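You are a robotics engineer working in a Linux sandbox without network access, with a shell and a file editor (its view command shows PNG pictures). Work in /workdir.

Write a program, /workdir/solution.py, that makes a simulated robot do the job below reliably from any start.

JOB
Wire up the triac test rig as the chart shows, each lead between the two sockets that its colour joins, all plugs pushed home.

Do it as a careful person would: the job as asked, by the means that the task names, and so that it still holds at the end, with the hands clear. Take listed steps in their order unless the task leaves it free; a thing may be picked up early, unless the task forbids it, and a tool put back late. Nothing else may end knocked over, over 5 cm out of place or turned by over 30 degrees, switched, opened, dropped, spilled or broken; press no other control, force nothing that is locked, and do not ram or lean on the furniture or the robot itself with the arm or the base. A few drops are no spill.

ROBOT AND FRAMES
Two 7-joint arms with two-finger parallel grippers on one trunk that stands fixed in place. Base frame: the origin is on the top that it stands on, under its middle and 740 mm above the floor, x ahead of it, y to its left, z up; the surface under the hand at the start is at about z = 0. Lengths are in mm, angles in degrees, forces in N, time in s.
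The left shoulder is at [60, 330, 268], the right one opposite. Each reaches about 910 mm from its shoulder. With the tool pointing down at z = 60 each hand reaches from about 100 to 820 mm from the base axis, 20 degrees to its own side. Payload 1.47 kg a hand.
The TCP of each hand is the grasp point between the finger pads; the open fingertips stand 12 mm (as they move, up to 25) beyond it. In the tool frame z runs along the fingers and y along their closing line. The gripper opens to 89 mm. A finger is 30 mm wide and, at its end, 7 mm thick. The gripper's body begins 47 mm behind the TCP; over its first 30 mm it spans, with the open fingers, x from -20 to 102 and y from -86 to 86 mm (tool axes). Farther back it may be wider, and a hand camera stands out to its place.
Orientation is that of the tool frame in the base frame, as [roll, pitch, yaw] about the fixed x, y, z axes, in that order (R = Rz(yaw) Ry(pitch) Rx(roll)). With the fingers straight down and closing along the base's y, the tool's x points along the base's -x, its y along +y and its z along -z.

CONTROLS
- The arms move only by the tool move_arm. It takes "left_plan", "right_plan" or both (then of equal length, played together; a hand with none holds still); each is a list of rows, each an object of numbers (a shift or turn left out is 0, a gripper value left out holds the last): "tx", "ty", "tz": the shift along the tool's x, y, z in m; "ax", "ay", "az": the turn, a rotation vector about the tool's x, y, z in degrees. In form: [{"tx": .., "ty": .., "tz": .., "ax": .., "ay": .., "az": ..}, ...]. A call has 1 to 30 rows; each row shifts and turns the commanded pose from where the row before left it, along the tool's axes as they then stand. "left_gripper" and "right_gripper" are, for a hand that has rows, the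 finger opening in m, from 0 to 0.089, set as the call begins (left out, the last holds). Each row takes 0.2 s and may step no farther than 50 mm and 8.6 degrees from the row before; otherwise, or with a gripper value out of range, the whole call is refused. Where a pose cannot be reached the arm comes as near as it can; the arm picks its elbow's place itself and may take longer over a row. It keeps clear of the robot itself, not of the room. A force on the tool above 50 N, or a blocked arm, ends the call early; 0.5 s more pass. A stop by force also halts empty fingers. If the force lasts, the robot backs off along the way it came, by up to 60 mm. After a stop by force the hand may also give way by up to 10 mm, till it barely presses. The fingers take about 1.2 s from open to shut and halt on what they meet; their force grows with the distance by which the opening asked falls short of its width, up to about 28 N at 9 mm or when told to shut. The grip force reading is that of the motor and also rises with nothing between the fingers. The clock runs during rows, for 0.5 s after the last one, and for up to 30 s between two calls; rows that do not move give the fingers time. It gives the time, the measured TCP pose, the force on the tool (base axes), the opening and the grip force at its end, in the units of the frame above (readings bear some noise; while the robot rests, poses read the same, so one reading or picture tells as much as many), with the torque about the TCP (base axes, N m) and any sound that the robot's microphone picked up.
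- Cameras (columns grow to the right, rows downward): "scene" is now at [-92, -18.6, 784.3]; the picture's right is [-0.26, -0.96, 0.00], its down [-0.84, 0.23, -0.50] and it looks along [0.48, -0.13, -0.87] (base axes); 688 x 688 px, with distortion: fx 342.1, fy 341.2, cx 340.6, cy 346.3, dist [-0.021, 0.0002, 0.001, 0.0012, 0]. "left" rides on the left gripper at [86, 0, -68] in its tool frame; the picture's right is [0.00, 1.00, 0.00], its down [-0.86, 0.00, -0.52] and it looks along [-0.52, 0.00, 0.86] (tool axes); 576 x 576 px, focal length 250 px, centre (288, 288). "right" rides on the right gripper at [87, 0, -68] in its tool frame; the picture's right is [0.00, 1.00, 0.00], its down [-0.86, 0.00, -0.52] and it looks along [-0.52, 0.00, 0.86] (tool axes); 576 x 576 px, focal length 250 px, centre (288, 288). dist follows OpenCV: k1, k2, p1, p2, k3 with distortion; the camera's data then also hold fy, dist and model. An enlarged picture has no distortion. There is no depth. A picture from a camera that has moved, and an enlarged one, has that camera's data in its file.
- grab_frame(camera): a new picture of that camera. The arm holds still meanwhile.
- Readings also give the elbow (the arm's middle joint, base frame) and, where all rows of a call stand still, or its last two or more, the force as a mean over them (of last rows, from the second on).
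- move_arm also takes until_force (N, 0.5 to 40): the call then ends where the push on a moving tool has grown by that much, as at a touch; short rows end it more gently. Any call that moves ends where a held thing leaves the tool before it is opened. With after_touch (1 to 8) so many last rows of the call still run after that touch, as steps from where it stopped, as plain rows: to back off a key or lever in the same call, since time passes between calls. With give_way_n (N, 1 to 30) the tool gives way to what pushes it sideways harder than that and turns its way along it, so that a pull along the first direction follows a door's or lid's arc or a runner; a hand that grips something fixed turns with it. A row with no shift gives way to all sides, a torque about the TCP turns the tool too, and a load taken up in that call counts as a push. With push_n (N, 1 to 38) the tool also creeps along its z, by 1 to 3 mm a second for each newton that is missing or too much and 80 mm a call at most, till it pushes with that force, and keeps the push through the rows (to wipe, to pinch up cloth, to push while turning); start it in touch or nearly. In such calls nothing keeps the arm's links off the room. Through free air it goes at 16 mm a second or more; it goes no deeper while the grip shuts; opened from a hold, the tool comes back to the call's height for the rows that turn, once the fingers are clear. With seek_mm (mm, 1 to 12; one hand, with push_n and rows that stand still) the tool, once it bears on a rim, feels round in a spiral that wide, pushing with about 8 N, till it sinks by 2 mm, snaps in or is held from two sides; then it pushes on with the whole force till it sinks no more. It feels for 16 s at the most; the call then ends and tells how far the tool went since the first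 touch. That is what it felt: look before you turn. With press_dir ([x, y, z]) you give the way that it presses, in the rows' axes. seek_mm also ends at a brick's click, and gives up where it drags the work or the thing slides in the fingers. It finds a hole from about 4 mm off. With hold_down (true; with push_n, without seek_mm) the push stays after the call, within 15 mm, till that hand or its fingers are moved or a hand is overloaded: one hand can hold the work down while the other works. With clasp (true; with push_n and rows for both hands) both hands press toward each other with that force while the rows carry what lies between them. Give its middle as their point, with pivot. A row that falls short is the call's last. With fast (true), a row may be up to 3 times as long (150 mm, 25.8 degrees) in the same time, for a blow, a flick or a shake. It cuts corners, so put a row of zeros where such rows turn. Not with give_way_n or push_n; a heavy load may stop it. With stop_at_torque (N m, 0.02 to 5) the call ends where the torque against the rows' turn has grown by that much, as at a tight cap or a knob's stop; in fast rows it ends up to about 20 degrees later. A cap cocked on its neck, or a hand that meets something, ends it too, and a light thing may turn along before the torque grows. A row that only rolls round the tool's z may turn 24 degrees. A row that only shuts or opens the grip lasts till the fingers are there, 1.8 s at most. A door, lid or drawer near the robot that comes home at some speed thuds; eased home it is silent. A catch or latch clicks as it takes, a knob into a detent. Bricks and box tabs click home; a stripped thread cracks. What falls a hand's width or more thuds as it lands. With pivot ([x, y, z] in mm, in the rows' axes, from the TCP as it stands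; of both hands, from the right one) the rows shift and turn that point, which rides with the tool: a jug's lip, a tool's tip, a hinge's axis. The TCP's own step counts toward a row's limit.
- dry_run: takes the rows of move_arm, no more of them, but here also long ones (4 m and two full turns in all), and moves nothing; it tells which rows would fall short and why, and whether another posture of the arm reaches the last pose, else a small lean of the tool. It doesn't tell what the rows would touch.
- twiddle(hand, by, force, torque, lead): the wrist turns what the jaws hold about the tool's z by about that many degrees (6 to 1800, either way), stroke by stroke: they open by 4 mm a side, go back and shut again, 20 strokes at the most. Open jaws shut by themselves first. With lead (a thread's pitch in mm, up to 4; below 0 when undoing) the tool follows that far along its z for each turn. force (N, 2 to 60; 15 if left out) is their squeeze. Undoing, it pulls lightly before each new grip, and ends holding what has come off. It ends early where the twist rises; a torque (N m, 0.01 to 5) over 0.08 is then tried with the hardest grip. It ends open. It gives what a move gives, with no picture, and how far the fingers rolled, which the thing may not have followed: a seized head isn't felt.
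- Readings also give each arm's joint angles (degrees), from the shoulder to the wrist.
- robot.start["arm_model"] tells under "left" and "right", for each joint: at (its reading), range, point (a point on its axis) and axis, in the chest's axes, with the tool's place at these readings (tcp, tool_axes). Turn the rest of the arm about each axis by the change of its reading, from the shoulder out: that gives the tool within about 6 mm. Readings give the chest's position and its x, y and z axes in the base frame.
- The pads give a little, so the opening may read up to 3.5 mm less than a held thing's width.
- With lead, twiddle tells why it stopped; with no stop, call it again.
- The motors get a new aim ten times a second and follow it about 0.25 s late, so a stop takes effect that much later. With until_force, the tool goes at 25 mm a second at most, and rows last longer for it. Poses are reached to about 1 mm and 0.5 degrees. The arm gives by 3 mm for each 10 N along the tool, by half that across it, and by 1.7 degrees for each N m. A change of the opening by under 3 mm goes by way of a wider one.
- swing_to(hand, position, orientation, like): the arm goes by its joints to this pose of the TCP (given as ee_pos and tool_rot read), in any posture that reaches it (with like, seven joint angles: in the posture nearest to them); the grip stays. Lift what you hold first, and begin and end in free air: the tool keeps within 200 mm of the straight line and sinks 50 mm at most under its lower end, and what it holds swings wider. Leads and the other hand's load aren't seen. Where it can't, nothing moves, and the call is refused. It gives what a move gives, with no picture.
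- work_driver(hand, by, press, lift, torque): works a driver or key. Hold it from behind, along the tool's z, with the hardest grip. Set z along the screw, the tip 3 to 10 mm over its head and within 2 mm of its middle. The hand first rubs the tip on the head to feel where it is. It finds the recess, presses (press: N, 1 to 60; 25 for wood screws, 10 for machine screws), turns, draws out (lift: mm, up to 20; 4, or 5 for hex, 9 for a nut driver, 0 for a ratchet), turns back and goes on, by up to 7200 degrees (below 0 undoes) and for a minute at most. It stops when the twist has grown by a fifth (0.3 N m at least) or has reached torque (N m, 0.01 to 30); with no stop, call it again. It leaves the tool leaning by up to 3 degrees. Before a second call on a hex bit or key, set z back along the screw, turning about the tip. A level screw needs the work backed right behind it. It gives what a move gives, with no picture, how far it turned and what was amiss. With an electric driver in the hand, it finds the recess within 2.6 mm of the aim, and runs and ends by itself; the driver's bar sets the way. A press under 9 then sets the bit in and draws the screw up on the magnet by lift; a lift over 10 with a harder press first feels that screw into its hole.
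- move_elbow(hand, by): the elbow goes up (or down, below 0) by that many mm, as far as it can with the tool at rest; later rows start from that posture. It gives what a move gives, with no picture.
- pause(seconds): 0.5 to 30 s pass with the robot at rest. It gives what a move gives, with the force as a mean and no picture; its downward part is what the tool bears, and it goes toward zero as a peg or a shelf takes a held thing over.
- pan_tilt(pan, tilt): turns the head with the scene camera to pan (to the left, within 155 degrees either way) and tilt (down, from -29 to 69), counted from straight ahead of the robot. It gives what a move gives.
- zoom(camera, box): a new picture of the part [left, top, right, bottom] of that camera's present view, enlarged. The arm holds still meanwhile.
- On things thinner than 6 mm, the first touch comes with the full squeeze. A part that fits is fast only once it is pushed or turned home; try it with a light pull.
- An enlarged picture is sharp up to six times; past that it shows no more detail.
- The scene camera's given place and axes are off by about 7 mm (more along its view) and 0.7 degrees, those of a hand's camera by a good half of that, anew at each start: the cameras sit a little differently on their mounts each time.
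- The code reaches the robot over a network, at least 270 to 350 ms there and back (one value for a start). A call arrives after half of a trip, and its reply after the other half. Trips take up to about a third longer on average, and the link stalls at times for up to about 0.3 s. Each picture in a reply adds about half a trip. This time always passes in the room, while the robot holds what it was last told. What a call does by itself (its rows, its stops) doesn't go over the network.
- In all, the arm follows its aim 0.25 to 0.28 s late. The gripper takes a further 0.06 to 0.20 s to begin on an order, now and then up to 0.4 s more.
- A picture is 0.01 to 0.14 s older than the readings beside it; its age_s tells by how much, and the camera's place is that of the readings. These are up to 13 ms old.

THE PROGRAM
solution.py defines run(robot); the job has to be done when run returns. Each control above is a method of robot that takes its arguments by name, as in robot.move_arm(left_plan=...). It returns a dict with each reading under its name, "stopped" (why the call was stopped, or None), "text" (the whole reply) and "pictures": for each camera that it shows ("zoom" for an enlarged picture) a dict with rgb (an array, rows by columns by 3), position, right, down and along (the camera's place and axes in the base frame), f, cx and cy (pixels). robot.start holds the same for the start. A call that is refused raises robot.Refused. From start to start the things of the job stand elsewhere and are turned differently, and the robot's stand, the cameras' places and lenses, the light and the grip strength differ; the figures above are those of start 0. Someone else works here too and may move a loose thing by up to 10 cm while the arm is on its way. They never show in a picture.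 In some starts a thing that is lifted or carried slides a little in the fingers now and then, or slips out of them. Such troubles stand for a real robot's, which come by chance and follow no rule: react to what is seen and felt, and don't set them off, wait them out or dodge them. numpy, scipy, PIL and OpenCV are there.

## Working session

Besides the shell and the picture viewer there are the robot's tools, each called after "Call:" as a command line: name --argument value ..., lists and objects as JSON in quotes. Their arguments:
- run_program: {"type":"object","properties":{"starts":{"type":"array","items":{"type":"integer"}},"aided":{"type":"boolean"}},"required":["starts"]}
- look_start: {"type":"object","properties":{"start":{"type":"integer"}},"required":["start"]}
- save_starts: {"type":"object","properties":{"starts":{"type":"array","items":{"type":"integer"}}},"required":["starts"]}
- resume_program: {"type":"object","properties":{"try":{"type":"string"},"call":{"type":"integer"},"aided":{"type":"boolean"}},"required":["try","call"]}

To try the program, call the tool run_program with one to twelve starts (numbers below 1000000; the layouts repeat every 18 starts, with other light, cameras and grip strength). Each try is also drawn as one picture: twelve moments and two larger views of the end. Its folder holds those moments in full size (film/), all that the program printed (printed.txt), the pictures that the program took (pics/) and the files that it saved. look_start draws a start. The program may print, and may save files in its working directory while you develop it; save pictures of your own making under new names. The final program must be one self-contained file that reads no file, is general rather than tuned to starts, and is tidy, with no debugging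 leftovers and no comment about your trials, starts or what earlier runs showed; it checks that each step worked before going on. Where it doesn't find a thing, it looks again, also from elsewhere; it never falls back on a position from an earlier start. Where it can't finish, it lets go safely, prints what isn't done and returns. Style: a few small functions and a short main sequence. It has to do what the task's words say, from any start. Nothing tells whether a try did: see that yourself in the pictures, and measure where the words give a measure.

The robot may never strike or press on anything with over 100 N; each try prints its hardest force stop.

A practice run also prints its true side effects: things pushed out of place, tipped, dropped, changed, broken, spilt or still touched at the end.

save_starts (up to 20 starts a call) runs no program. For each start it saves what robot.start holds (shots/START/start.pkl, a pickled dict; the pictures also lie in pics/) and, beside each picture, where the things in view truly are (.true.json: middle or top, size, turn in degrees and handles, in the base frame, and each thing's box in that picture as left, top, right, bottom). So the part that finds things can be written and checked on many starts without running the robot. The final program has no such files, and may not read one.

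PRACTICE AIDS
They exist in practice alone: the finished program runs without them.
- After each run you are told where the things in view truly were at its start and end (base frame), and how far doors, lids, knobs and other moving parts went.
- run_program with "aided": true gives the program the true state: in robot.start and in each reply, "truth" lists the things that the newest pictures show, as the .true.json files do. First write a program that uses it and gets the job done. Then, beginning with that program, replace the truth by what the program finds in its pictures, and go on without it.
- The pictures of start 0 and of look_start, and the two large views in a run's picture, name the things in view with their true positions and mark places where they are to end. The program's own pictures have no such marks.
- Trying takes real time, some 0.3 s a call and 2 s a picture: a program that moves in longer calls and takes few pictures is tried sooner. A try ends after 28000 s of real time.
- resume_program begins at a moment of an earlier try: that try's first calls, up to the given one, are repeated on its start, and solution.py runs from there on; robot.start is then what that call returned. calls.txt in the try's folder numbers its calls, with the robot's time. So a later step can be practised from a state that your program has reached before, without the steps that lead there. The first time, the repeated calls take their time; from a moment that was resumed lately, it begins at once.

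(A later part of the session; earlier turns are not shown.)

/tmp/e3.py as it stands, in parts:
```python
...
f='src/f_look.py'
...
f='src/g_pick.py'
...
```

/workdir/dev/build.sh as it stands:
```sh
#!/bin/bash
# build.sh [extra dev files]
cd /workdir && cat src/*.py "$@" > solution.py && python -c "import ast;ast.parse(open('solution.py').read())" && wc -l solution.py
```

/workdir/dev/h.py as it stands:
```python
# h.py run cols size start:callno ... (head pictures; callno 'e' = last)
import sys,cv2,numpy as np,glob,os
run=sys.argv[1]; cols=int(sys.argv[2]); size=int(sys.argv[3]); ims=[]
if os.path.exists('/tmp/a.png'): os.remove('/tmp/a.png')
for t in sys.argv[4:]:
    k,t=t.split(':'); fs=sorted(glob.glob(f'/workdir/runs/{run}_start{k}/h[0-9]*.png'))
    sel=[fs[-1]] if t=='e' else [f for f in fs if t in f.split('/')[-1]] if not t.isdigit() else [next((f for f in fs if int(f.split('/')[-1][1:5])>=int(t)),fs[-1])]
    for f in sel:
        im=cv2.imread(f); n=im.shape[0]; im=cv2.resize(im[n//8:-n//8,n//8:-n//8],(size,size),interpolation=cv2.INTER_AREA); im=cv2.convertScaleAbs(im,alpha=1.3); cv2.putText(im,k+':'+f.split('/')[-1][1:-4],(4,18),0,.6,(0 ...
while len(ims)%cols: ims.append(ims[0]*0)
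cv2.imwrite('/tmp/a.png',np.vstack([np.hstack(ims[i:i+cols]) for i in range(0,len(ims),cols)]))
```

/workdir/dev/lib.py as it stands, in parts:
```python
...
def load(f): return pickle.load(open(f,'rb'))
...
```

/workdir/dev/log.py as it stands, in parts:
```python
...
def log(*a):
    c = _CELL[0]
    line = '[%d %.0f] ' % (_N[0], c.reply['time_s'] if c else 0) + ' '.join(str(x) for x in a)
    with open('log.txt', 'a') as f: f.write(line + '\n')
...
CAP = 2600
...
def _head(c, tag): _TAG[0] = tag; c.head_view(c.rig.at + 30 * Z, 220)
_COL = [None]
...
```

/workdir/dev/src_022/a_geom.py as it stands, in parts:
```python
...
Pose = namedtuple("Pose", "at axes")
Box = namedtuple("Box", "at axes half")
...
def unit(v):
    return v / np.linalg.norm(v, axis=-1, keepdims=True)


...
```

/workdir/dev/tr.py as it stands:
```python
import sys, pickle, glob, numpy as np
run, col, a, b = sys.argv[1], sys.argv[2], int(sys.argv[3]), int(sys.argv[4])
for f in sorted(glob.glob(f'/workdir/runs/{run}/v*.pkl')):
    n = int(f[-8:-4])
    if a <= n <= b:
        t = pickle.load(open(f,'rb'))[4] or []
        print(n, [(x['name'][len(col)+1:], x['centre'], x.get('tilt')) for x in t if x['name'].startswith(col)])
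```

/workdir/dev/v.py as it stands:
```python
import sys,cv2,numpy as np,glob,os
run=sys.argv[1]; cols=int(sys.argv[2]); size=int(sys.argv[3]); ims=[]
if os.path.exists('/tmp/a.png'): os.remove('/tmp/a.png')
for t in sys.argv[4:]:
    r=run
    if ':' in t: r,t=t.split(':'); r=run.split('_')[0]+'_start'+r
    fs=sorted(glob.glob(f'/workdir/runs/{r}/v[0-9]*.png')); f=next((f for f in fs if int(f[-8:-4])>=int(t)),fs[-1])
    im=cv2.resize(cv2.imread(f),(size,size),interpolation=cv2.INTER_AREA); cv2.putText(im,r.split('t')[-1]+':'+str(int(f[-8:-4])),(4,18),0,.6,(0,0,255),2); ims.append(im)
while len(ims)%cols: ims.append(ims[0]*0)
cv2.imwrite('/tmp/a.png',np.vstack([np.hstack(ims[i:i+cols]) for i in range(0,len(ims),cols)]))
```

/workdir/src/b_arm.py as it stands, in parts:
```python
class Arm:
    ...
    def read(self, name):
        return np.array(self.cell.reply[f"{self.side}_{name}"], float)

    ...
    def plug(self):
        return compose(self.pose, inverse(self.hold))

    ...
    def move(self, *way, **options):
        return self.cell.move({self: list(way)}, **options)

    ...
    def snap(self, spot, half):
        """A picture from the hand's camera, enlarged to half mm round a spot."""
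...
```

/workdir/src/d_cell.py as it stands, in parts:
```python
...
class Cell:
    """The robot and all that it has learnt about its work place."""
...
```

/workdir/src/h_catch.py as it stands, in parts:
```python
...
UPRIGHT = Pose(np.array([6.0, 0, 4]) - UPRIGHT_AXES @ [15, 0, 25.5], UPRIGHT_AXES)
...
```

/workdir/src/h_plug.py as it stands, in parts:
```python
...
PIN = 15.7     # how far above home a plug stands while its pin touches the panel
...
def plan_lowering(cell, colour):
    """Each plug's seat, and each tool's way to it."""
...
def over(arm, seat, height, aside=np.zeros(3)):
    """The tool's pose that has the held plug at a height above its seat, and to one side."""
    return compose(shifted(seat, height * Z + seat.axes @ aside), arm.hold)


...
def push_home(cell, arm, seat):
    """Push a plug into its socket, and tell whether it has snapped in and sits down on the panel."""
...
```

View /tmp/a.png

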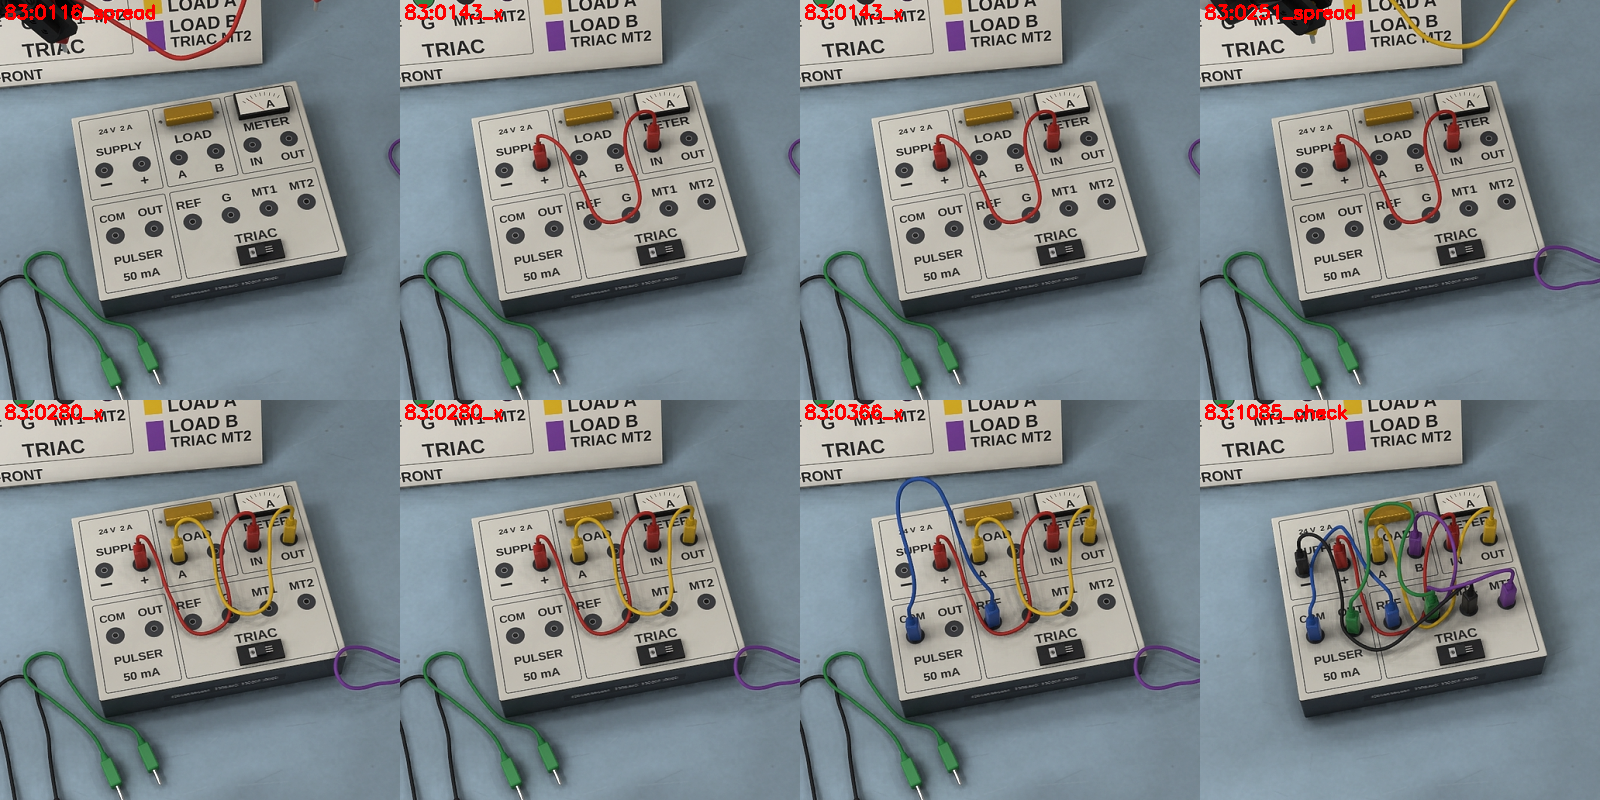

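```bash
cd /workdir; cat dev/mkres.py; python dev/h.py 026 4 400 76:e 78:e 87:400 88:e 85:e 76:340 78:680 88:340; for k in 76 78 87 88; do echo == $k; grep -E "INJECT|settle none|  plug |PICK" runs/026_start$k/log.txt | tail -n 14 | cut -c1-170; done
```

```text
# mkres.py run_dir  -> prints python source with restore(robot) giving a Cell
import sys,pickle,glob,numpy as np
d=pickle.load(open(sorted(glob.glob(f'/workdir/runs/{sys.argv[1]}/state_*_survey.pkl'))[0],'rb'))
L=lambda a:np.array(a).round(5).tolist()
print(f'''
def restore(robot, plugged=()):
    if 'scene' not in robot.start.get('pictures', {{}}):
        robot.start['pictures'] = robot.grab_frame(camera='scene')['pictures']
    c = Cell(robot)
    c.wall, c.wiring = {float(d['wall'])}, {d['wiring']}
    c.rig = Pose(*map(np.array, {[L(x) for x in d['rig']]}))
    c.chart = Box(*map(np.array, {[L(x) for x in d['chart']]}))
    for a, (f, w) in zip(c.arms, {[[L(x) for x in d['arms'][s]] for s in ('left','right')]}):
        a.camera_fix, a.white = np.array(f), np.array(w, np.float32)
    c.plugged = {{n: in_socket(c, n, 90) for n in plugged}}
    return c
''')
== 76
[1283 2954]   settle none green [292.  80.   4.] h247 ['1280', '1283']
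[1283 2954]   settle none green [259. -11.   9.] h267 ['1280', '1283']
[1289 2966]   settle none green [518. 351.   8.] h348 ['1286', '1289']
[1289 2966]   settle none green [503. 352.   7.] h181 ['1286', '1289']
[1289 2966]   settle none green [456. 354.   5.] h1 ['1286', '1289']
[1289 2966]   settle none green [480. 302.  23.] h171 ['1286', '1289']
[1295 2981]   settle none green [530. 350.   1.] h82 ['1292', '1295']
[1295 2981]   settle none green [522. 300.   2.] h0 ['1292', '1295']
[1301 2993]   settle none green [519. 200.  11.] h11 ['1298', '1301']
[1301 2993]   settle none green [428. 205.  10.] h283 ['1298', '1301']
[1301 2993]   settle none green [445. 200.  42.] h360 ['1298', '1301']
[1301 2993]   settle none green [529. 304. -11.] h348 ['1298', '1301']
[1301 2993]   settle none green [492. 203.   8.] h320 ['1298', '1301']
[1301 2993]   settle none green [322. 289.   5.] h95 ['1298', '1301']
== 78
[1276 2836]   settle none purple [ 393. -280.    5.] h121 ['1273', '1276']
[1276 2836]   settle none purple [ 395. -288.    5.] h287 ['1273', '1276']
[1282 2846]   settle none purple [ 426. -334.   15.] h301 ['1279', '1282']
[1282 2846]   settle none purple [ 384. -295.   13.] h155 ['1279', '1282']
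[1282 2846]   settle none purple [ 392. -281.    6.] h121 ['1279', '1282']
[1288 2861]   settle none purple [ 385. -293.   12.] h152 ['1285', '1288']
[1288 2861]   settle none purple [ 393. -281.    5.] h122 ['1285', '1288']
[1331 2950]   settle none purple [ 425. -329.   11.] h304 ['1328', '1331']
[1331 2950]   settle none purple [ 421. -319.    6.] h112 ['1328', '1331']
[1331 2950]   settle none purple [ 385. -294.   12.] h155 ['1328', '1331']
[1331 2950]   settle none purple [ 392. -281.    5.] h121 ['1328', '1331']
[1331 2950]   settle none purple [ 394. -289.    5.] h286 ['1328', '1331']
[1337 2966]   settle none purple [ 385. -294.   12.] h152 ['1334', '1337']
[1337 2966]   settle none purple [ 393. -281.    5.] h122 ['1334', '1337']
== 87
[1246 2755]   settle none blue [427. 228.  21.] h271 ['1243', '1246']
[1246 2755]   settle none blue [434. 235.   9.] h176 ['1243', '1246']
[1252 2771]   settle none blue [ 624. -132.   -3.] h82 ['1249', '1252']
[1252 2771]   settle none blue [562. -74.  88.] h121 ['1249', '1252']
[1252 2771]   settle none blue [ 622. -152.   -4.] h268 ['1249', '1252']
[1252 2771]   settle none blue [ 558. -161.   86.] h113 ['1249', '1252']
[1258 2785]   settle none blue [629. -73.  -6.] h303 ['1255', '1258']
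[1258 2785]   settle none blue [ 630. -105.   -5.] h269 ['1255', '1258']
[1258 2785]   settle none blue [ 559. -156.   87.] h232 ['1255', '1258']
[1258 2785]   settle none blue [563. -69.  86.] h53 ['1255', '1258']
[1272 2809]   plug green [288. -89.   6.] h219 crowd 0.00 exp 0.48 ['1269', '1272'] err [-0.6 -0.6  0. ] tilt 90/90 yaw 39/38
[1272 2809]   plug green [265. -59.   6.] h218 crowd 0.00 exp 0.38 ['1269', '1272'] err [-1.2 -0.2  0. ] tilt 90/90 yaw 38/38
[1272 2809]   PICK 0.9s left 70 ('[288. -89.   6.] h219', 'toolz', [0.42, 0.0, -0.91], 'shift 0 open 26', 'q', array([  35.,    5.,   10.,  121.,   28.,   60., -111.]))
[1345 2970] INJECT pop green
== 88
[1340 2907]   settle none blue [474. 378.  16.] h95 ['1337', '1340']
[1346 2918]   settle none blue [400. 240.  27.] h81 ['1343', '1346']
[1346 2918]   settle none blue [399. 217.  15.] h262 ['1343', '1346']
[1346 2918]   settle none blue [388. 166.  10.] h79 ['1343', '1346']
[1346 2918]   settle none blue [384. 148.  12.] h261 ['1343', '1346']
[1346 2918]   settle none blue [361. 113.  10.] h231 ['1343', '1346']
[1346 2918]   settle none blue [378. 109.   6.] h254 ['1343', '1346']
[1366 2961]   settle none blue [351. 118.  33.] h227 ['1363', '1366']
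[1366 2961]   settle none blue [357. 120.  41.] h254 ['1363', '1366']
[1372 2970]   settle none blue [351. 134.  50.] h32 ['1369', '1372']
[1372 2970]   settle none blue [346. 129.  49.] h225 ['1369', '1372']
[1372 2970]   settle none blue [360. 125.  40.] h254 ['1369', '1372']
[1378 2982]   settle none blue [363. 114.  23.] h237 ['1375', '1378']
[1378 2982]   settle none blue [378. 108.   7.] h253 ['1375', '1378']
```

View /tmp/a.png

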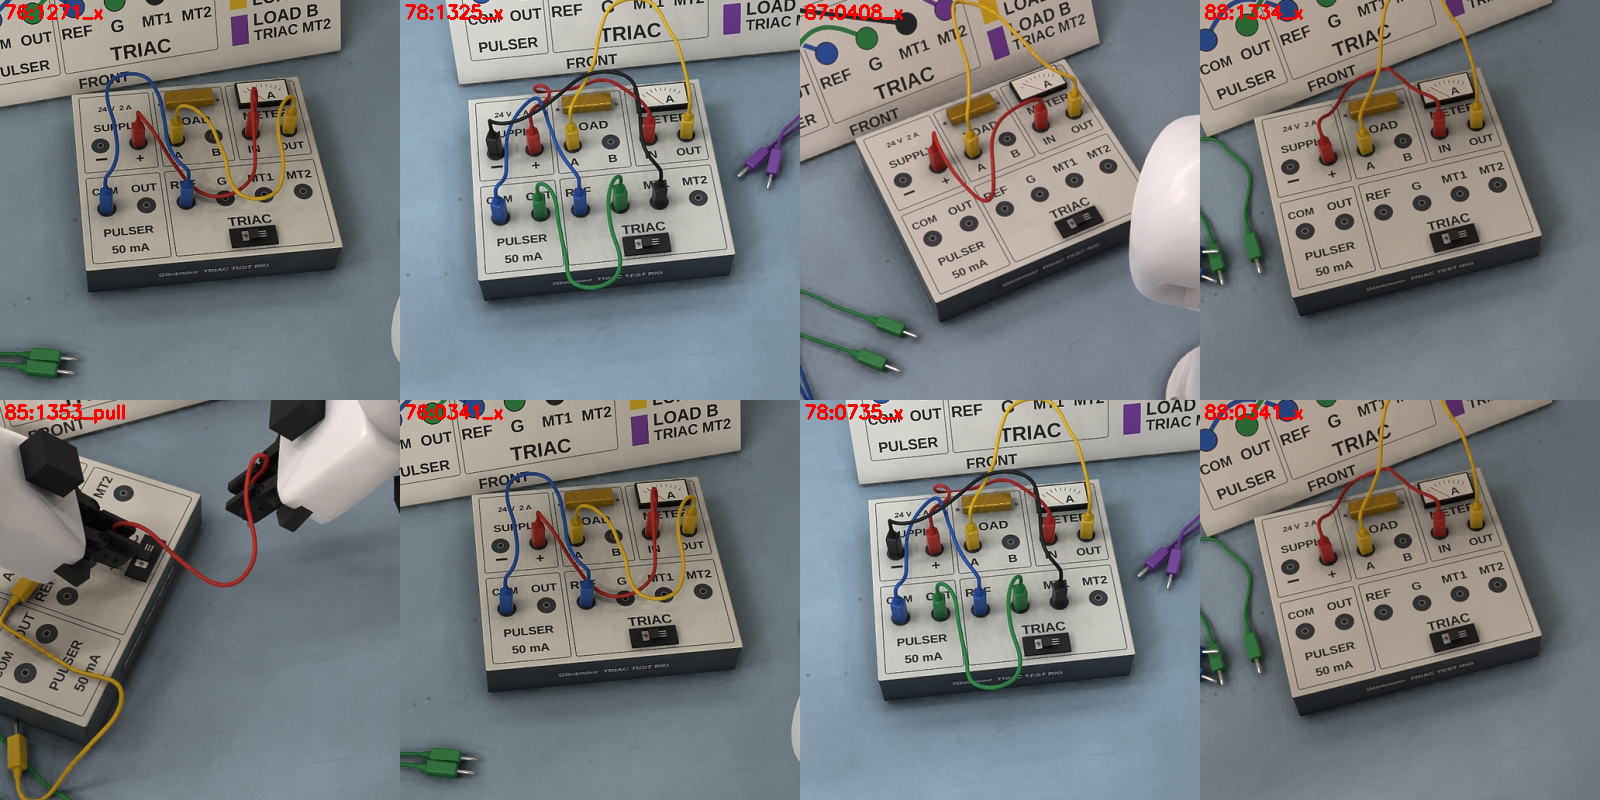

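```bash
cd /workdir; python dev/v.py 026_start88 4 400 88:250 88:1363 88:1372 88:1378 87:256 87:262 87:270 76:344; python dev/tr.py 026_start76 green 0 400 | head -20; sed -n '/LEAD blue/,$p' runs/026_start87/log.txt | grep -E "INJECT|settle none|  plug |PICK|PRINT|glance" | head -24 | cut -c1-170;  sed -n '/LEAD blue/,$p' runs/026_start88/log.txt | grep -E "INJECT|settle none|  plug |PICK|PRINT|glance|gripped" | head -24 | cut -c1-170
```

```text
7 [('lead', [351.0, 0.0, 4.0], None), ('plug', [253.0, 17.0, 6.0], 88), ('plug', [253.0, -25.0, 6.0], 90)]
10 [('lead', [351.0, 0.0, 4.0], None), ('plug', [253.0, 17.0, 6.0], 88), ('plug', [253.0, -25.0, 6.0], 90)]
13 [('lead', [351.0, 0.0, 4.0], None), ('plug', [253.0, 17.0, 6.0], 88), ('plug', [253.0, -25.0, 6.0], 90)]
16 [('lead', [351.0, 0.0, 4.0], None), ('plug', [253.0, 17.0, 6.0], 88), ('plug', [253.0, -25.0, 6.0], 90)]
19 [('lead', [351.0, 0.0, 4.0], None), ('plug', [253.0, 17.0, 6.0], 88), ('plug', [253.0, -25.0, 6.0], 90)]
22 [('lead', [351.0, 0.0, 4.0], None), ('plug', [253.0, 17.0, 6.0], 88), ('plug', [253.0, -25.0, 6.0], 90)]
25 [('lead', [351.0, 0.0, 4.0], None), ('plug', [253.0, 17.0, 6.0], 88), ('plug', [253.0, -25.0, 6.0], 90)]
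29 [('lead', [351.0, 0.0, 4.0], None), ('plug', [253.0, 17.0, 6.0], 88), ('plug', [253.0, -25.0, 6.0], 90)]
32 [('lead', [351.0, 0.0, 4.0], None), ('plug', [253.0, 17.0, 6.0], 88), ('plug', [253.0, -25.0, 6.0], 90)]
35 [('lead', [351.0, 0.0, 4.0], None), ('plug', [253.0, 17.0, 6.0], 88), ('plug', [253.0, -25.0, 6.0], 90)]
38 [('lead', [351.0, 0.0, 4.0], None), ('plug', [253.0, 17.0, 6.0], 88), ('plug', [253.0, -25.0, 6.0], 90)]
41 [('lead', [351.0, 0.0, 4.0], None), ('plug', [253.0, 17.0, 6.0], 88), ('plug', [253.0, -25.0, 6.0], 90)]
47 [('lead', [351.0, 0.0, 4.0], None), ('plug', [253.0, 17.0, 6.0], 88), ('plug', [253.0, -25.0, 6.0], 90)]
50 [('lead', [351.0, 0.0, 4.0], None), ('plug', [253.0, 17.0, 6.0], 88), ('plug', [253.0, -25.0, 6.0], 90)]
55 [('lead', [351.0, 0.0, 4.0], None), ('plug', [253.0, 17.0, 6.0], 88), ('plug', [253.0, -25.0, 6.0], 90)]
64 [('lead', [351.0, 0.0, 4.0], None), ('plug', [253.0, 17.0, 6.0], 88), ('plug', [253.0, -25.0, 6.0], 90)]
67 [('lead', [351.0, 0.0, 4.0], None), ('plug', [253.0, 17.0, 6.0], 88), ('plug', [253.0, -25.0, 6.0], 90)]
70 [('lead', [351.0, 0.0, 4.0], None), ('plug', [253.0, 17.0, 6.0], 88), ('plug', [253.0, -25.0, 6.0], 90)]
73 [('lead', [351.0, 0.0, 4.0], None), ('plug', [253.0, 17.0, 6.0], 88), ('plug', [253.0, -25.0, 6.0], 90)]
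76 [('lead', [351.0, 0.0, 4.0], None), ('plug', [253.0, 17.0, 6.0], 88), ('plug', [253.0, -25.0, 6.0], 90)]
[224 512]   glance [216.   21.5   0. ]
[230 522]   plug blue [217.  21.   6.] h174 crowd 0.00 exp 1.00 ['0227', '0230'] err [-1.  -1.2  0. ] tilt 90/90 yaw 84/83
[230 522]   plug blue [221.  58.   6.] h174 crowd 0.00 exp 1.00 ['0227', '0230'] err [-0.4 -0.9  0. ] tilt 90/90 yaw 84/83
[230 522]   PICK 0.2s left 76 ('[217.  21.   6.] h174', 'toolz', [0.0, 0.0, -1.0], 'shift 0 open 26', 'q', array([  71.,  -21.,   -7.,  145.,   -3.,   56., -121.]))
[241 566] INJECT hang blue
[251 578] PRINT The blue lead: no plug is seen hanging. 
[256 590]   glance [215.5  21.    0. ]
[262 600]   settle none blue [269.   6.   2.] h177 ['0259', '0262']
[262 600]   settle none blue [299.   5.   4.] h172 ['0259', '0262']
[262 600]   settle none blue [324.   1.  13.] h347 ['0259', '0262']
[262 600]   glance [297.5   7.    0. ]
[268 611]   settle none blue [261.   8.   5.] h177 ['0265', '0268']
[268 611]   settle none blue [284.   7.   4.] h173 ['0265', '0268']
[268 611]   settle none blue [302.   6.   5.] h171 ['0265', '0268']
[268 611]   settle none blue [320.   2.  14.] h347 ['0265', '0268']
[268 611]   settle none blue [336.  -0.  13.] h347 ['0265', '0268']
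[268 611]   settle none blue [391.   7.  14.] h32 ['0265', '0268']
[268 611]   settle none blue [385.  -4.  12.] h2 ['0265', '0268']
[268 611]   glance [400.5   9.5   0. ]
[274 624]   settle none blue [292.   6.   3.] h171 ['0271', '0274']
[274 624]   settle none blue [334.   2.  28.] h358 ['0271', '0274']
[274 624]   settle none blue [385.  -4.  14.] h3 ['0271', '0274']
[274 624]   settle none blue [392.   7.  13.] h31 ['0271', '0274']
[274 624]   glance [ 280. -510.    0.]
[218 509]   glance [273.  176.5   0. ]
[224 524]   plug blue [277. 135.   6.] h175 crowd 0.03 exp 1.00 ['0221', '0224'] err [-0.3 -1.3  0. ] tilt 90/90 yaw 85/85
[224 524]   plug blue [274. 175.   6.] h172 crowd 0.00 exp 1.00 ['0221', '0224'] err [-0.1 -1.5  0. ] tilt 90/90 yaw 82/83
[224 524]   PICK 0.1s left 81 ('[274. 175.   6.] h172', 'toolz', [0.0, 0.0, -1.0], 'shift 0 open 26', 'q', array([  38.,  -41.,   -2.,  158.,   -2.,   62., -151.]))
[232 544]   gripped 13.0 22.3 F [-0.4 -0.5  0.3] match [0.95] moved [-0.1 -0.2  0. ] err [-0.1 -1.3  0. ] tilt 90/90 yaw 81/82
[233 566] INJECT hoist blue
[245 585] PRINT The blue lead: no plug is seen hanging. 
[250 598]   glance [275.5 134.    0. ]
[256 607]   settle none blue [403. 162. -16.] h80 ['0253', '0256']
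[256 607]   settle none blue [393. 145.  -5.] h259 ['0253', '0256']
[256 607]   settle none blue [356. 115.  21.] h229 ['0253', '0256']
[256 607]   settle none blue [364. 115.  30.] h258 ['0253', '0256']
[256 607]   glance [389. 165.   0.]
[262 619]   settle none blue [399. 241.  29.] h79 ['0259', '0262']
[262 619]   settle none blue [399. 231.  22.] h262 ['0259', '0262']
[262 619]   settle none blue [360. 113.  13.] h230 ['0259', '0262']
[262 619]   settle none blue [377. 109.   8.] h253 ['0259', '0262']
[262 619]   glance [406.5 253.    0. ]
[268 630]   settle none blue [403. 243.  21.] h68 ['0265', '0268']
[268 630]   settle none blue [400. 230.  21.] h261 ['0265', '0268']
[268 630]   settle none blue [479. 373.  14.] h165 ['0265', '0268']
[268 630]   settle none blue [474. 379.  15.] h85 ['0265', '0268']
[268 630]   glance [ 280. -360.    0.]
[272 640]   glance [ 480. -360.    0.]Exception ignored on flushing sys.stdout:
BrokenPipeError: [Errno 32] Broken pipe
```

View /tmp/a.png

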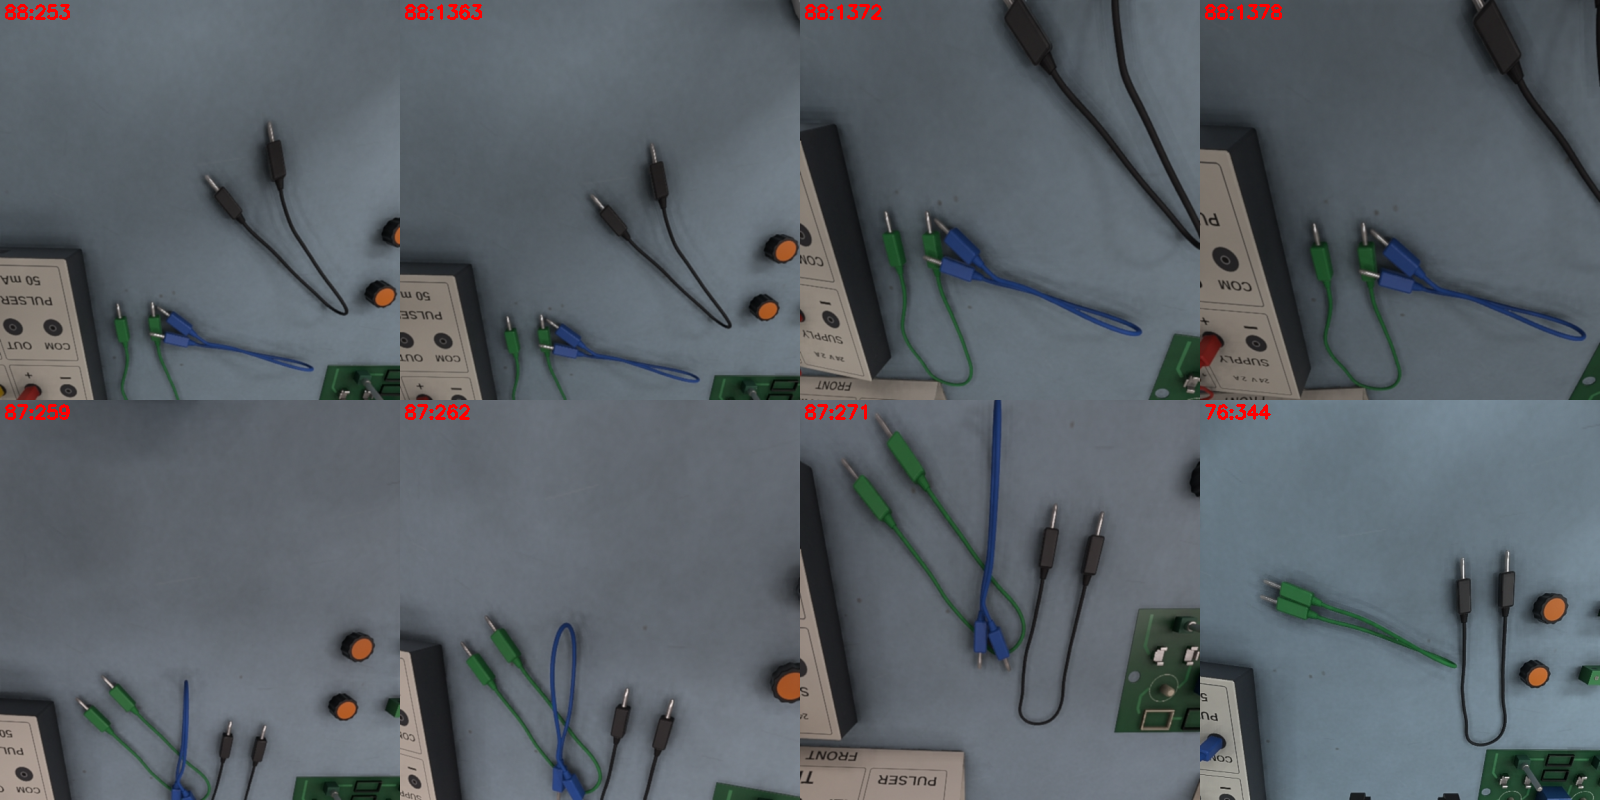

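```bash
cd /workdir; cat dev/lib.py dev/t_g2.py; cat /tmp/ed.py; sed -n '/LEAD yellow/,/LEAD red/p' runs/026_start85/log.txt | cut -c1-200 | sed -n '/PLUGIN/,$p' | head -50
```

```text
import sys,time,glob,pickle; sys.path.insert(0,'/workdir/dev')
exec(''.join(open(f).read() for f in sorted(glob.glob('/workdir/src/*.py'))))
np.set_printoptions(precision=1,suppress=True,linewidth=170)
def load(f): return pickle.load(open(f,'rb'))
def tile(ims,cols,out='/tmp/a.png',size=None):
    ims=[np.clip(i,0,255).astype(np.uint8) for i in ims]; ims=[np.dstack([i]*3) if i.ndim==2 else i for i in ims]
    if size: ims=[cv2.resize(i,None,fx=size/max(i.shape[:2]),fy=size/max(i.shape[:2]),interpolation=cv2.INTER_AREA) for i in ims]
    h=max(i.shape[0] for i in ims); w=max(i.shape[1] for i in ims)
    ims=[np.pad(i,((0,h-i.shape[0]),(0,w-i.shape[1]),(0,0))) for i in ims]
    while len(ims)%cols: ims.append(np.zeros_like(ims[0]))
    cv2.imwrite(out,np.vstack([np.hstack(ims[i:i+cols]) for i in range(0,len(ims),cols)])[...,::-1])
def data(s): return load(f'/workdir/runs/{"012" if s<9 else "013"}_start{s}/data.pkl')
def calibrated(s):
    D=data(s); hv=View(D['head'][0],on_hand=False)
    hs=see_sockets(hv,np.array([380.,-160,PANEL]),(220,320),1.0); rig=compose(rows_pose(hs),Pose(-SOCKETS.mean(0),np.eye(3)))
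    S=[(v,see_sockets(v,rig.at,(110,150),.5)) for v in (View(D['cal%d'%k][0]) for k in range(3))]
    lf,rig=calibrate(S,rig,False)
    hf,_=calibrate([(hv,hs)],rig,True)
    v=View(D['calr'][0]); rf,_=calibrate([(v,see_sockets(v,rig.at,(110,150),.5))],rig,True)
    V={k:View(p,hf if k.startswith('head') else rf if k.startswith(('right','calr')) else lf,not k.startswith('head')) for k,(p,_) in D.items()}
    W={c:np.median(V[c].colours(sheet(rig.at,X,Y,(60,100),4)),(0,1)) for c in('cal0','calr','head')}
    for k,v in V.items(): v.white=W['head' if k.startswith('head') else 'calr' if k.startswith(('right','calr')) else 'cal0']
    return D,V,rig,(lf,rf,hf)
def true_plugs(s):
    import json
    T={}
    D=data(s); lists=[r.get('truth',[]) for _,r in D.values()]+[json.load(open(f'/workdir/shots/{s}/pics/000_{c}.true.json'))['things'] for c in('scene','left','right')]
    for l in lists:
        for t in l:
            if t['name'].endswith(' plug'):
                a=np.radians(t['yaw']+270); T[tuple(np.round(np.array(t['centre'])[:2]/6))]=(t['name'].split()[0],np.array(t['centre']),np.array([np.cos(a),np.sin(a),0]),t['tilt'])
    return list(T.values())
def lview(run,n):
    import os
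    while not os.path.exists(f'/workdir/runs/{run}/v{n:04d}.png'): n+=1
    pic,fix,white,spot,truth=load(f'/workdir/runs/{run}/v{n:04d}.pkl'); pic['rgb']=cv2.imread(f'/workdir/runs/{run}/v{n:04d}.png')[...,::-1].copy()
    v=View(pic,fix,white=white); v.spot,v.truth,v.tag=spot,truth,'%04d'%n; return v
def overlay(v,colour,pose,half=36):
    ray=unit(pose.at-v.at); side=unit(np.cross(ray,Z)); pts=sheet(pose.at,np.cross(side,ray),-side,(half,half),.2)
    im=v.colours(pts)*1.4; g=outside(pose,v.at,unit(pts-v.at).reshape(-1,3)).reshape(im.shape[:2]); m=np.dstack([v.like(colour,pts)*255]*3)
    for i in (im,m): i[np.abs(g)<.1]=(255,0,255)
    return np.vstack([im,m])
exec(open('/workdir/dev/t_plan0.py').read().split("if __name__")[0])
ims=[]
for run,a,b,col,at in (('024_start40',47,50,'red',(204,-298,187)),('024_start38',47,50,'red',(406,-302,200))):
    d=load(glob.glob(f'/workdir/runs/{run}/state_*survey.pkl')[0]); r=Fake(); r.start={**load('/workdir/shots/0/start.pkl'),**d['reply']}; c=Cell(r)
    c.rig,c.chart,c.wall=Pose(*d['rig']),Box(*d['chart']),d['wall']; c.covered=np.unpackbits(d['covered'])[:c.covered.size].reshape(c.covered.shape).astype(bool)
    vs=[lview(run,a),lview(run,b)]; note_floor(c,vs[:1]); note_floor(c,vs)
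    p=settle(c,col,vs,plug_pose([*at[:2],6],at[2]))
    for k,pk in sorted(grasps(c,p),key=first_item)[:14]:
        print('%.0f'%k,pk.hold.axes[:,2].round(2).tolist(),pk.hold.axes[0,0]<0,pk.opening, bool(plan_pick(c.right,[pk])))
    ims+= [vs[0].picture['rgb'],c.covered*255]
tile(ims,2)
import re
def sub(f,a,b):
    s=open(f).read(); assert s.count(a)==1,(f,a,s.count(a)); open(f,'w').write(s.replace(a,b))
def between(f,a,b,new):
    s=open(f).read(); i=s.index(a); j=s.index(b,i) if b else len(s); open(f,'w').write(s[:i]+new+s[j:])
[197 420]  PLUGIN
[198 424]    swivel right [  7.  16.  -6.  -4.   8. -12. -19.] [-0.2  0.6 -0.1]
[198 424]   seats 2.3s bow 50 ['[388. -70.  62.] h102', '[ 393. -184.   62.] h262']
[201 439] INJECT over yellow
[204 443]     @grip move_ {'left_gripper': 0.0} row 1 (left hand): the force on the too [] ('l', array([386., -62., 112.]), array([-0.7,  0.4, -0.2]))
[208 445]   INHAND over left no truth open 5.1 25.9 F [0.6 0.3 0.7]
[210 448]     @touch_down move_ {'until_force': 3} row 3 (left hand): the force on the too [] ('l', array([380., -65., 106.]), array([-0.5, -0.3,  0. ]))
[211 450]     touch [0. 7. 0.] pin out by 4.7
[212 451]     @push_home move_ {'until_force': 3} row 3 (left hand): the force on the too [] ('l', array([386., -64., 106.]), array([ 0.2, -0.1,  0.5]))
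[213 458]     @_pr move_ {'push_n': 9, 'seek_mm': 8} row 2 (left hand): it sank and bears ag ['touch: [-5.4, 9.2, -16.3]'] ('l', array([382., -53.,  88.]), array([-1.2,  0.3,  2.8]))
[214 459]     press 9 from [-0.8 -0.4 15.7] by [ -4.1  10.1 -17.5] F [ 0.4 -0.1  0.8]
[216 462]     press 22 from [-4.   8.7 -1.5] by [  1.1  -4.1 -10.2] F [-0.6  0.1  4. ]
[216 462]   PULLUP left
[225 477]     touch [ -0. -13.  -0.] pin out by -12.8
[226 479]     @push_home move_ {'until_force': 3} row 5 (left hand): the force on the too [] ('l', array([387., -62.,  83.]), array([-0.2, -1.3,  1.8]))
[228 483]     press 22 from [0.4 0.8 6. ] by [ 0.4  0.  -5.4] F [ 1.  -0.7  3.2]
[228 483]   PULLUP left
[235 492]     @touch_down move_ {'until_force': 3} row 6 (left hand): the force on the too [] ('l', array([384., -51.,  88.]), array([ 0.8, -1.4,  1.8]))
[236 495]     @touch_down move_ {'until_force': 4} row 12 (left hand): the force on the to [] ('l', array([388., -70.,  89.]), array([0.7, 2.3, 1.1]))
[237 497]     touch [ 0.  0. 13.] pin out by -5.0
[238 499]     @push_home move_ {'until_force': 3} row 5 (left hand): the force on the too [] ('l', array([387., -63.,  81.]), array([0.1, 0.3, 1.8]))
[240 502]     press 22 from [0.3 0.2 8.8] by [ 1.2  0.7 -3.7] F [-0.5  0.5  2.8]
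[240 502]   PULLUP left
[247 512]     @touch_down move_ {'until_force': 3} row 5 (left hand): the force on the too [] ('l', array([374., -66.,  86.]), array([1.4, 2. , 2.2]))
[249 517]     touch [ 0. 13.  0.] pin out by -2.5
[250 518]     @push_home move_ {'until_force': 3} row 5 (left hand): the force on the too [] ('l', array([388., -63.,  80.]), array([-0.5,  0.1,  2.1]))
[252 522]     press 22 from [0.9 0.2 9.8] by [-0.6  1.  -2.3] F [-0.5  1.2  3.3]
[252 522]   PULLUP left
[259 531]     @touch_down move_ {'until_force': 3} row 4 (left hand): the force on the too [] ('l', array([391., -73.,  87.]), array([-1. ,  3.7,  0.7]))
[261 536]     touch [ -0.  -0. -13.] pin out by 1.3
[262 538]     @push_home move_ {'until_force': 3} row 5 (left hand): the force on the too [] ('l', array([387., -63.,  81.]), array([-0.1,  0. ,  0.9]))
[264 541]     press 22 from [ 0.4  0.  10.2] by [ 0.6  1.1 -3.8] F [0.3 0.5 2.9]
[264 541]   PULLUP left
[269 547]   PUSH False [ 1.4  0.5 30.6] F [ 0. -1. -1.] open 3.1
[269 547]   DRAWOUT
[274 550]   PULLUP left
[279 557]   PULLUP right
[285 564]     @rise move_ {'until_force': 3} row 4 (left hand): the force on the too [] ('l', array([388., -60., 128.]), array([ 0.2,  2.7, -3.7])) ('r', array([ 393., -192.,  140.]), array([ 0.3, -0.
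[286 566]     @rise move_ {'until_force': 3} row 4 (left hand): the force on the too [] ('l', array([387., -61., 131.]), array([-0.6,  2.8, -3.6]))
[289 573]     @rise move_ {'until_force': 3} row 6 (left hand): the force on the too [] ('l', array([394., -37., 135.]), array([-1.4,  0. , -2.4]))
[292 579]     @rise move_ {'until_force': 3} row 4 (left hand): the force on the too [] ('l', array([370., -31., 132.]), array([ 1.6, -1.3, -1.9]))
[294 582]     @rise move_ {'until_force': 3} row 4 (left hand): the force on the too [] ('l', array([376., -32., 127.]), array([-1.1, -0.8,  2. ]))
[295 584]     @rise move_ {'until_force': 4} row 7 (left hand): the force on the too [] ('l', array([376., -32., 137.]), array([ 1.7, -0.4, -3.2]))
[297 590]     @rise move_ {'until_force': 4} row 12 (left hand): the force on the to [] ('l', array([383.,  -9., 126.]), array([-0.2, -2.6, -2. ]))
[298 592]     @rise move_ {'until_force': 6} row 7 (left hand): the force on the too [] ('l', array([382., -10., 136.]), array([ 0.7, -2.5, -3.5]))
[300 596]     @rise move_ {'until_force': 6} row 7 (left hand): the force on the too [] ('l', array([370.,  -7., 128.]), array([ 2. , -3.8, -2.4]))
[301 598]     @rise move_ {'until_force': 10} row 8 (left hand): the force on the too [] ('l', array([370.,  -8., 137.]), array([ 2.8, -3.9, -3.9]))
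[304 610]     @rise move_ {'until_force': 20}  ['heard: pop']
[307 626] PRINT The yellow lead: a plug does not go home. 
[307 626]  HANDOVER left
```

```bash
cd /workdir; sed -n '415,436p' runs/026_start83/calls.txt | cut -c1-170; ls runs/026_start83/*.pkl | grep state; ls runs | tail -30 | tr '\n' ' '
```

```text
415 983.3 s move_arm
416 983.6 s zoom
417 986.5 s move_arm
418 987.6 s move_arm
419 987.9 s zoom
420 989.6 s move_arm
421 991.3 s move_arm
422 995.6 s move_arm
423 995.9 s zoom
424 1007.2 s move_arm
425 1007.6 s zoom
426 1008.9 s move_arm
427 1009.2 s zoom
428 1010.6 s move_arm
429 1012.5 s move_arm
430 1014.0 s move_arm
431 1015.7 s move_arm
432 1018.2 s move_arm
433 1019.3 s swing_to
434 1020.3 s move_arm
435 1020.6 s zoom
436 1022.1 s move_arm
runs/026_start83/state_0042_survey.pkl
runs/026_start83/state_0140_lead.pkl
runs/026_start83/state_0277_lead.pkl
runs/026_start83/state_0363_lead.pkl
runs/026_start83/state_0716_lead.pkl
runs/026_start83/state_0867_lead.pkl
runs/026_start83/state_0984_lead.pkl
runs/026_start83/state_1082_lead.pkl
022_start6 022_start8 022_start9 023_start15 024_start38 024_start40 025_start54 025_start55 025_start56 025_start57 025_start58 025_start59 025_start61 025_start62 025_start65 025_start68 025_start69 025_start70 026_start72 026_start75 026_start76 026_start78 026_start81 026_start82 026_start83 026_start84 026_start85 026_start87 026_start88 026_start89 
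```

```bash
cd /workdir; for r in 021 022 023 025 026; do for d in runs/${r}_start*; do [ -f $d/log.txt ] && awk -v d=$d '/LEAD/{c=$4} /PULLUP/{n[c]++} END{s=""; for(k in n) s=s" "k":"n[k]; if (s!="") print d, s}' $d/log.txt; done; done; ls -d runs/02[1-6]_start* | wc -l
```

```text
runs/025_start56  purple:2
runs/025_start57  green:1
runs/025_start58  yellow:1 blue:2
runs/025_start62  yellow:1
runs/026_start72  blue:1
runs/026_start75  yellow:7 blue:2
runs/026_start78  black:1
runs/026_start81  yellow:2
runs/026_start82  blue:2
runs/026_start83  black:1 green:16
runs/026_start84  black:8 blue:1
runs/026_start85  red:16 yellow:49
runs/026_start87  green:2
runs/026_start89  green:1
40
```

```bash
cd /workdir; cat > dev/res.py <<'EOF'

# ======== dev: resume harness
import glob as _glob
def restore(robot, run, upto):
    """Cell from the last state saved before call upto."""
    fs = [f for f in sorted(_glob.glob(f'/workdir/runs/{run}/state_*.pkl')) if int(f.split('state_')[1][:4]) <= upto]
    d = pickle.load(open(fs[-1], 'rb'))
    robot.start['pictures'] = robot.grab_frame(camera='scene')['pictures']
    c = Cell(robot)
    c.wall, c.wiring, c.latched = d['wall'], d['wiring'], d['latched']
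    c.rig, c.chart = Pose(*d['rig']), Box(*d['chart'])
    c.plugged = {n: Pose(*p) for n, p in d['plugged'].items()}
    c.covered = np.unpackbits(d['covered'])[:c.covered.size].reshape(c.covered.shape).astype(bool)
    for a in c.arms: a.camera_fix, a.white = d['arms'][a.side]
    global CAP; CAP = c.reply['time_s'] + EXTRA
    return c
EXTRA = 600
def track_rig(cell): _head(cell, 'trk'); return False
EOF
cat > /tmp/x.py <<'EOF'
def _run(robot):
    c = restore(robot, '026_start83', 421); _COL[0] = 'green'
    for a in c.arms: a.hold, a.ready = UPRIGHT, True
    pair, ways = plan_lowering(c, 'green')
    c.move({arm: way[:1] for arm, way in ways.items()}, step=25)
    c.move({arm: way[1:-1] for arm, way in ways.items()}, step=10, until_force=6)
    push_home(c, c.left, pair[0])
    arm, seat = c.right, pair[1]
    def show():
        arm.move(over(arm, seat, PIN + 12)); arm.snap(seat.at - 10 * Z, 50); _head(c, 'sw')
    show()
    for d in (Z, Y, -Y, unit(Z + Y)):
        arm.move(over(arm, seat, PIN + 9, -11 * d))
        arm.move(over(arm, seat, PIN + 1.2, -11 * d), over(arm, seat, PIN + 1.2, 33 * d), step=4, until_force=4)
        log('swept', d, arm.plug.at - seat.at, arm.read('wrist_force')); arm.snap(seat.at - 10 * Z, 50)
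        arm.move(over(arm, seat, PIN + 3)); show()
EOF
dev/build.sh dev/log.py dev/res.py /tmp/x.py
```

```text
1707 solution.py
```

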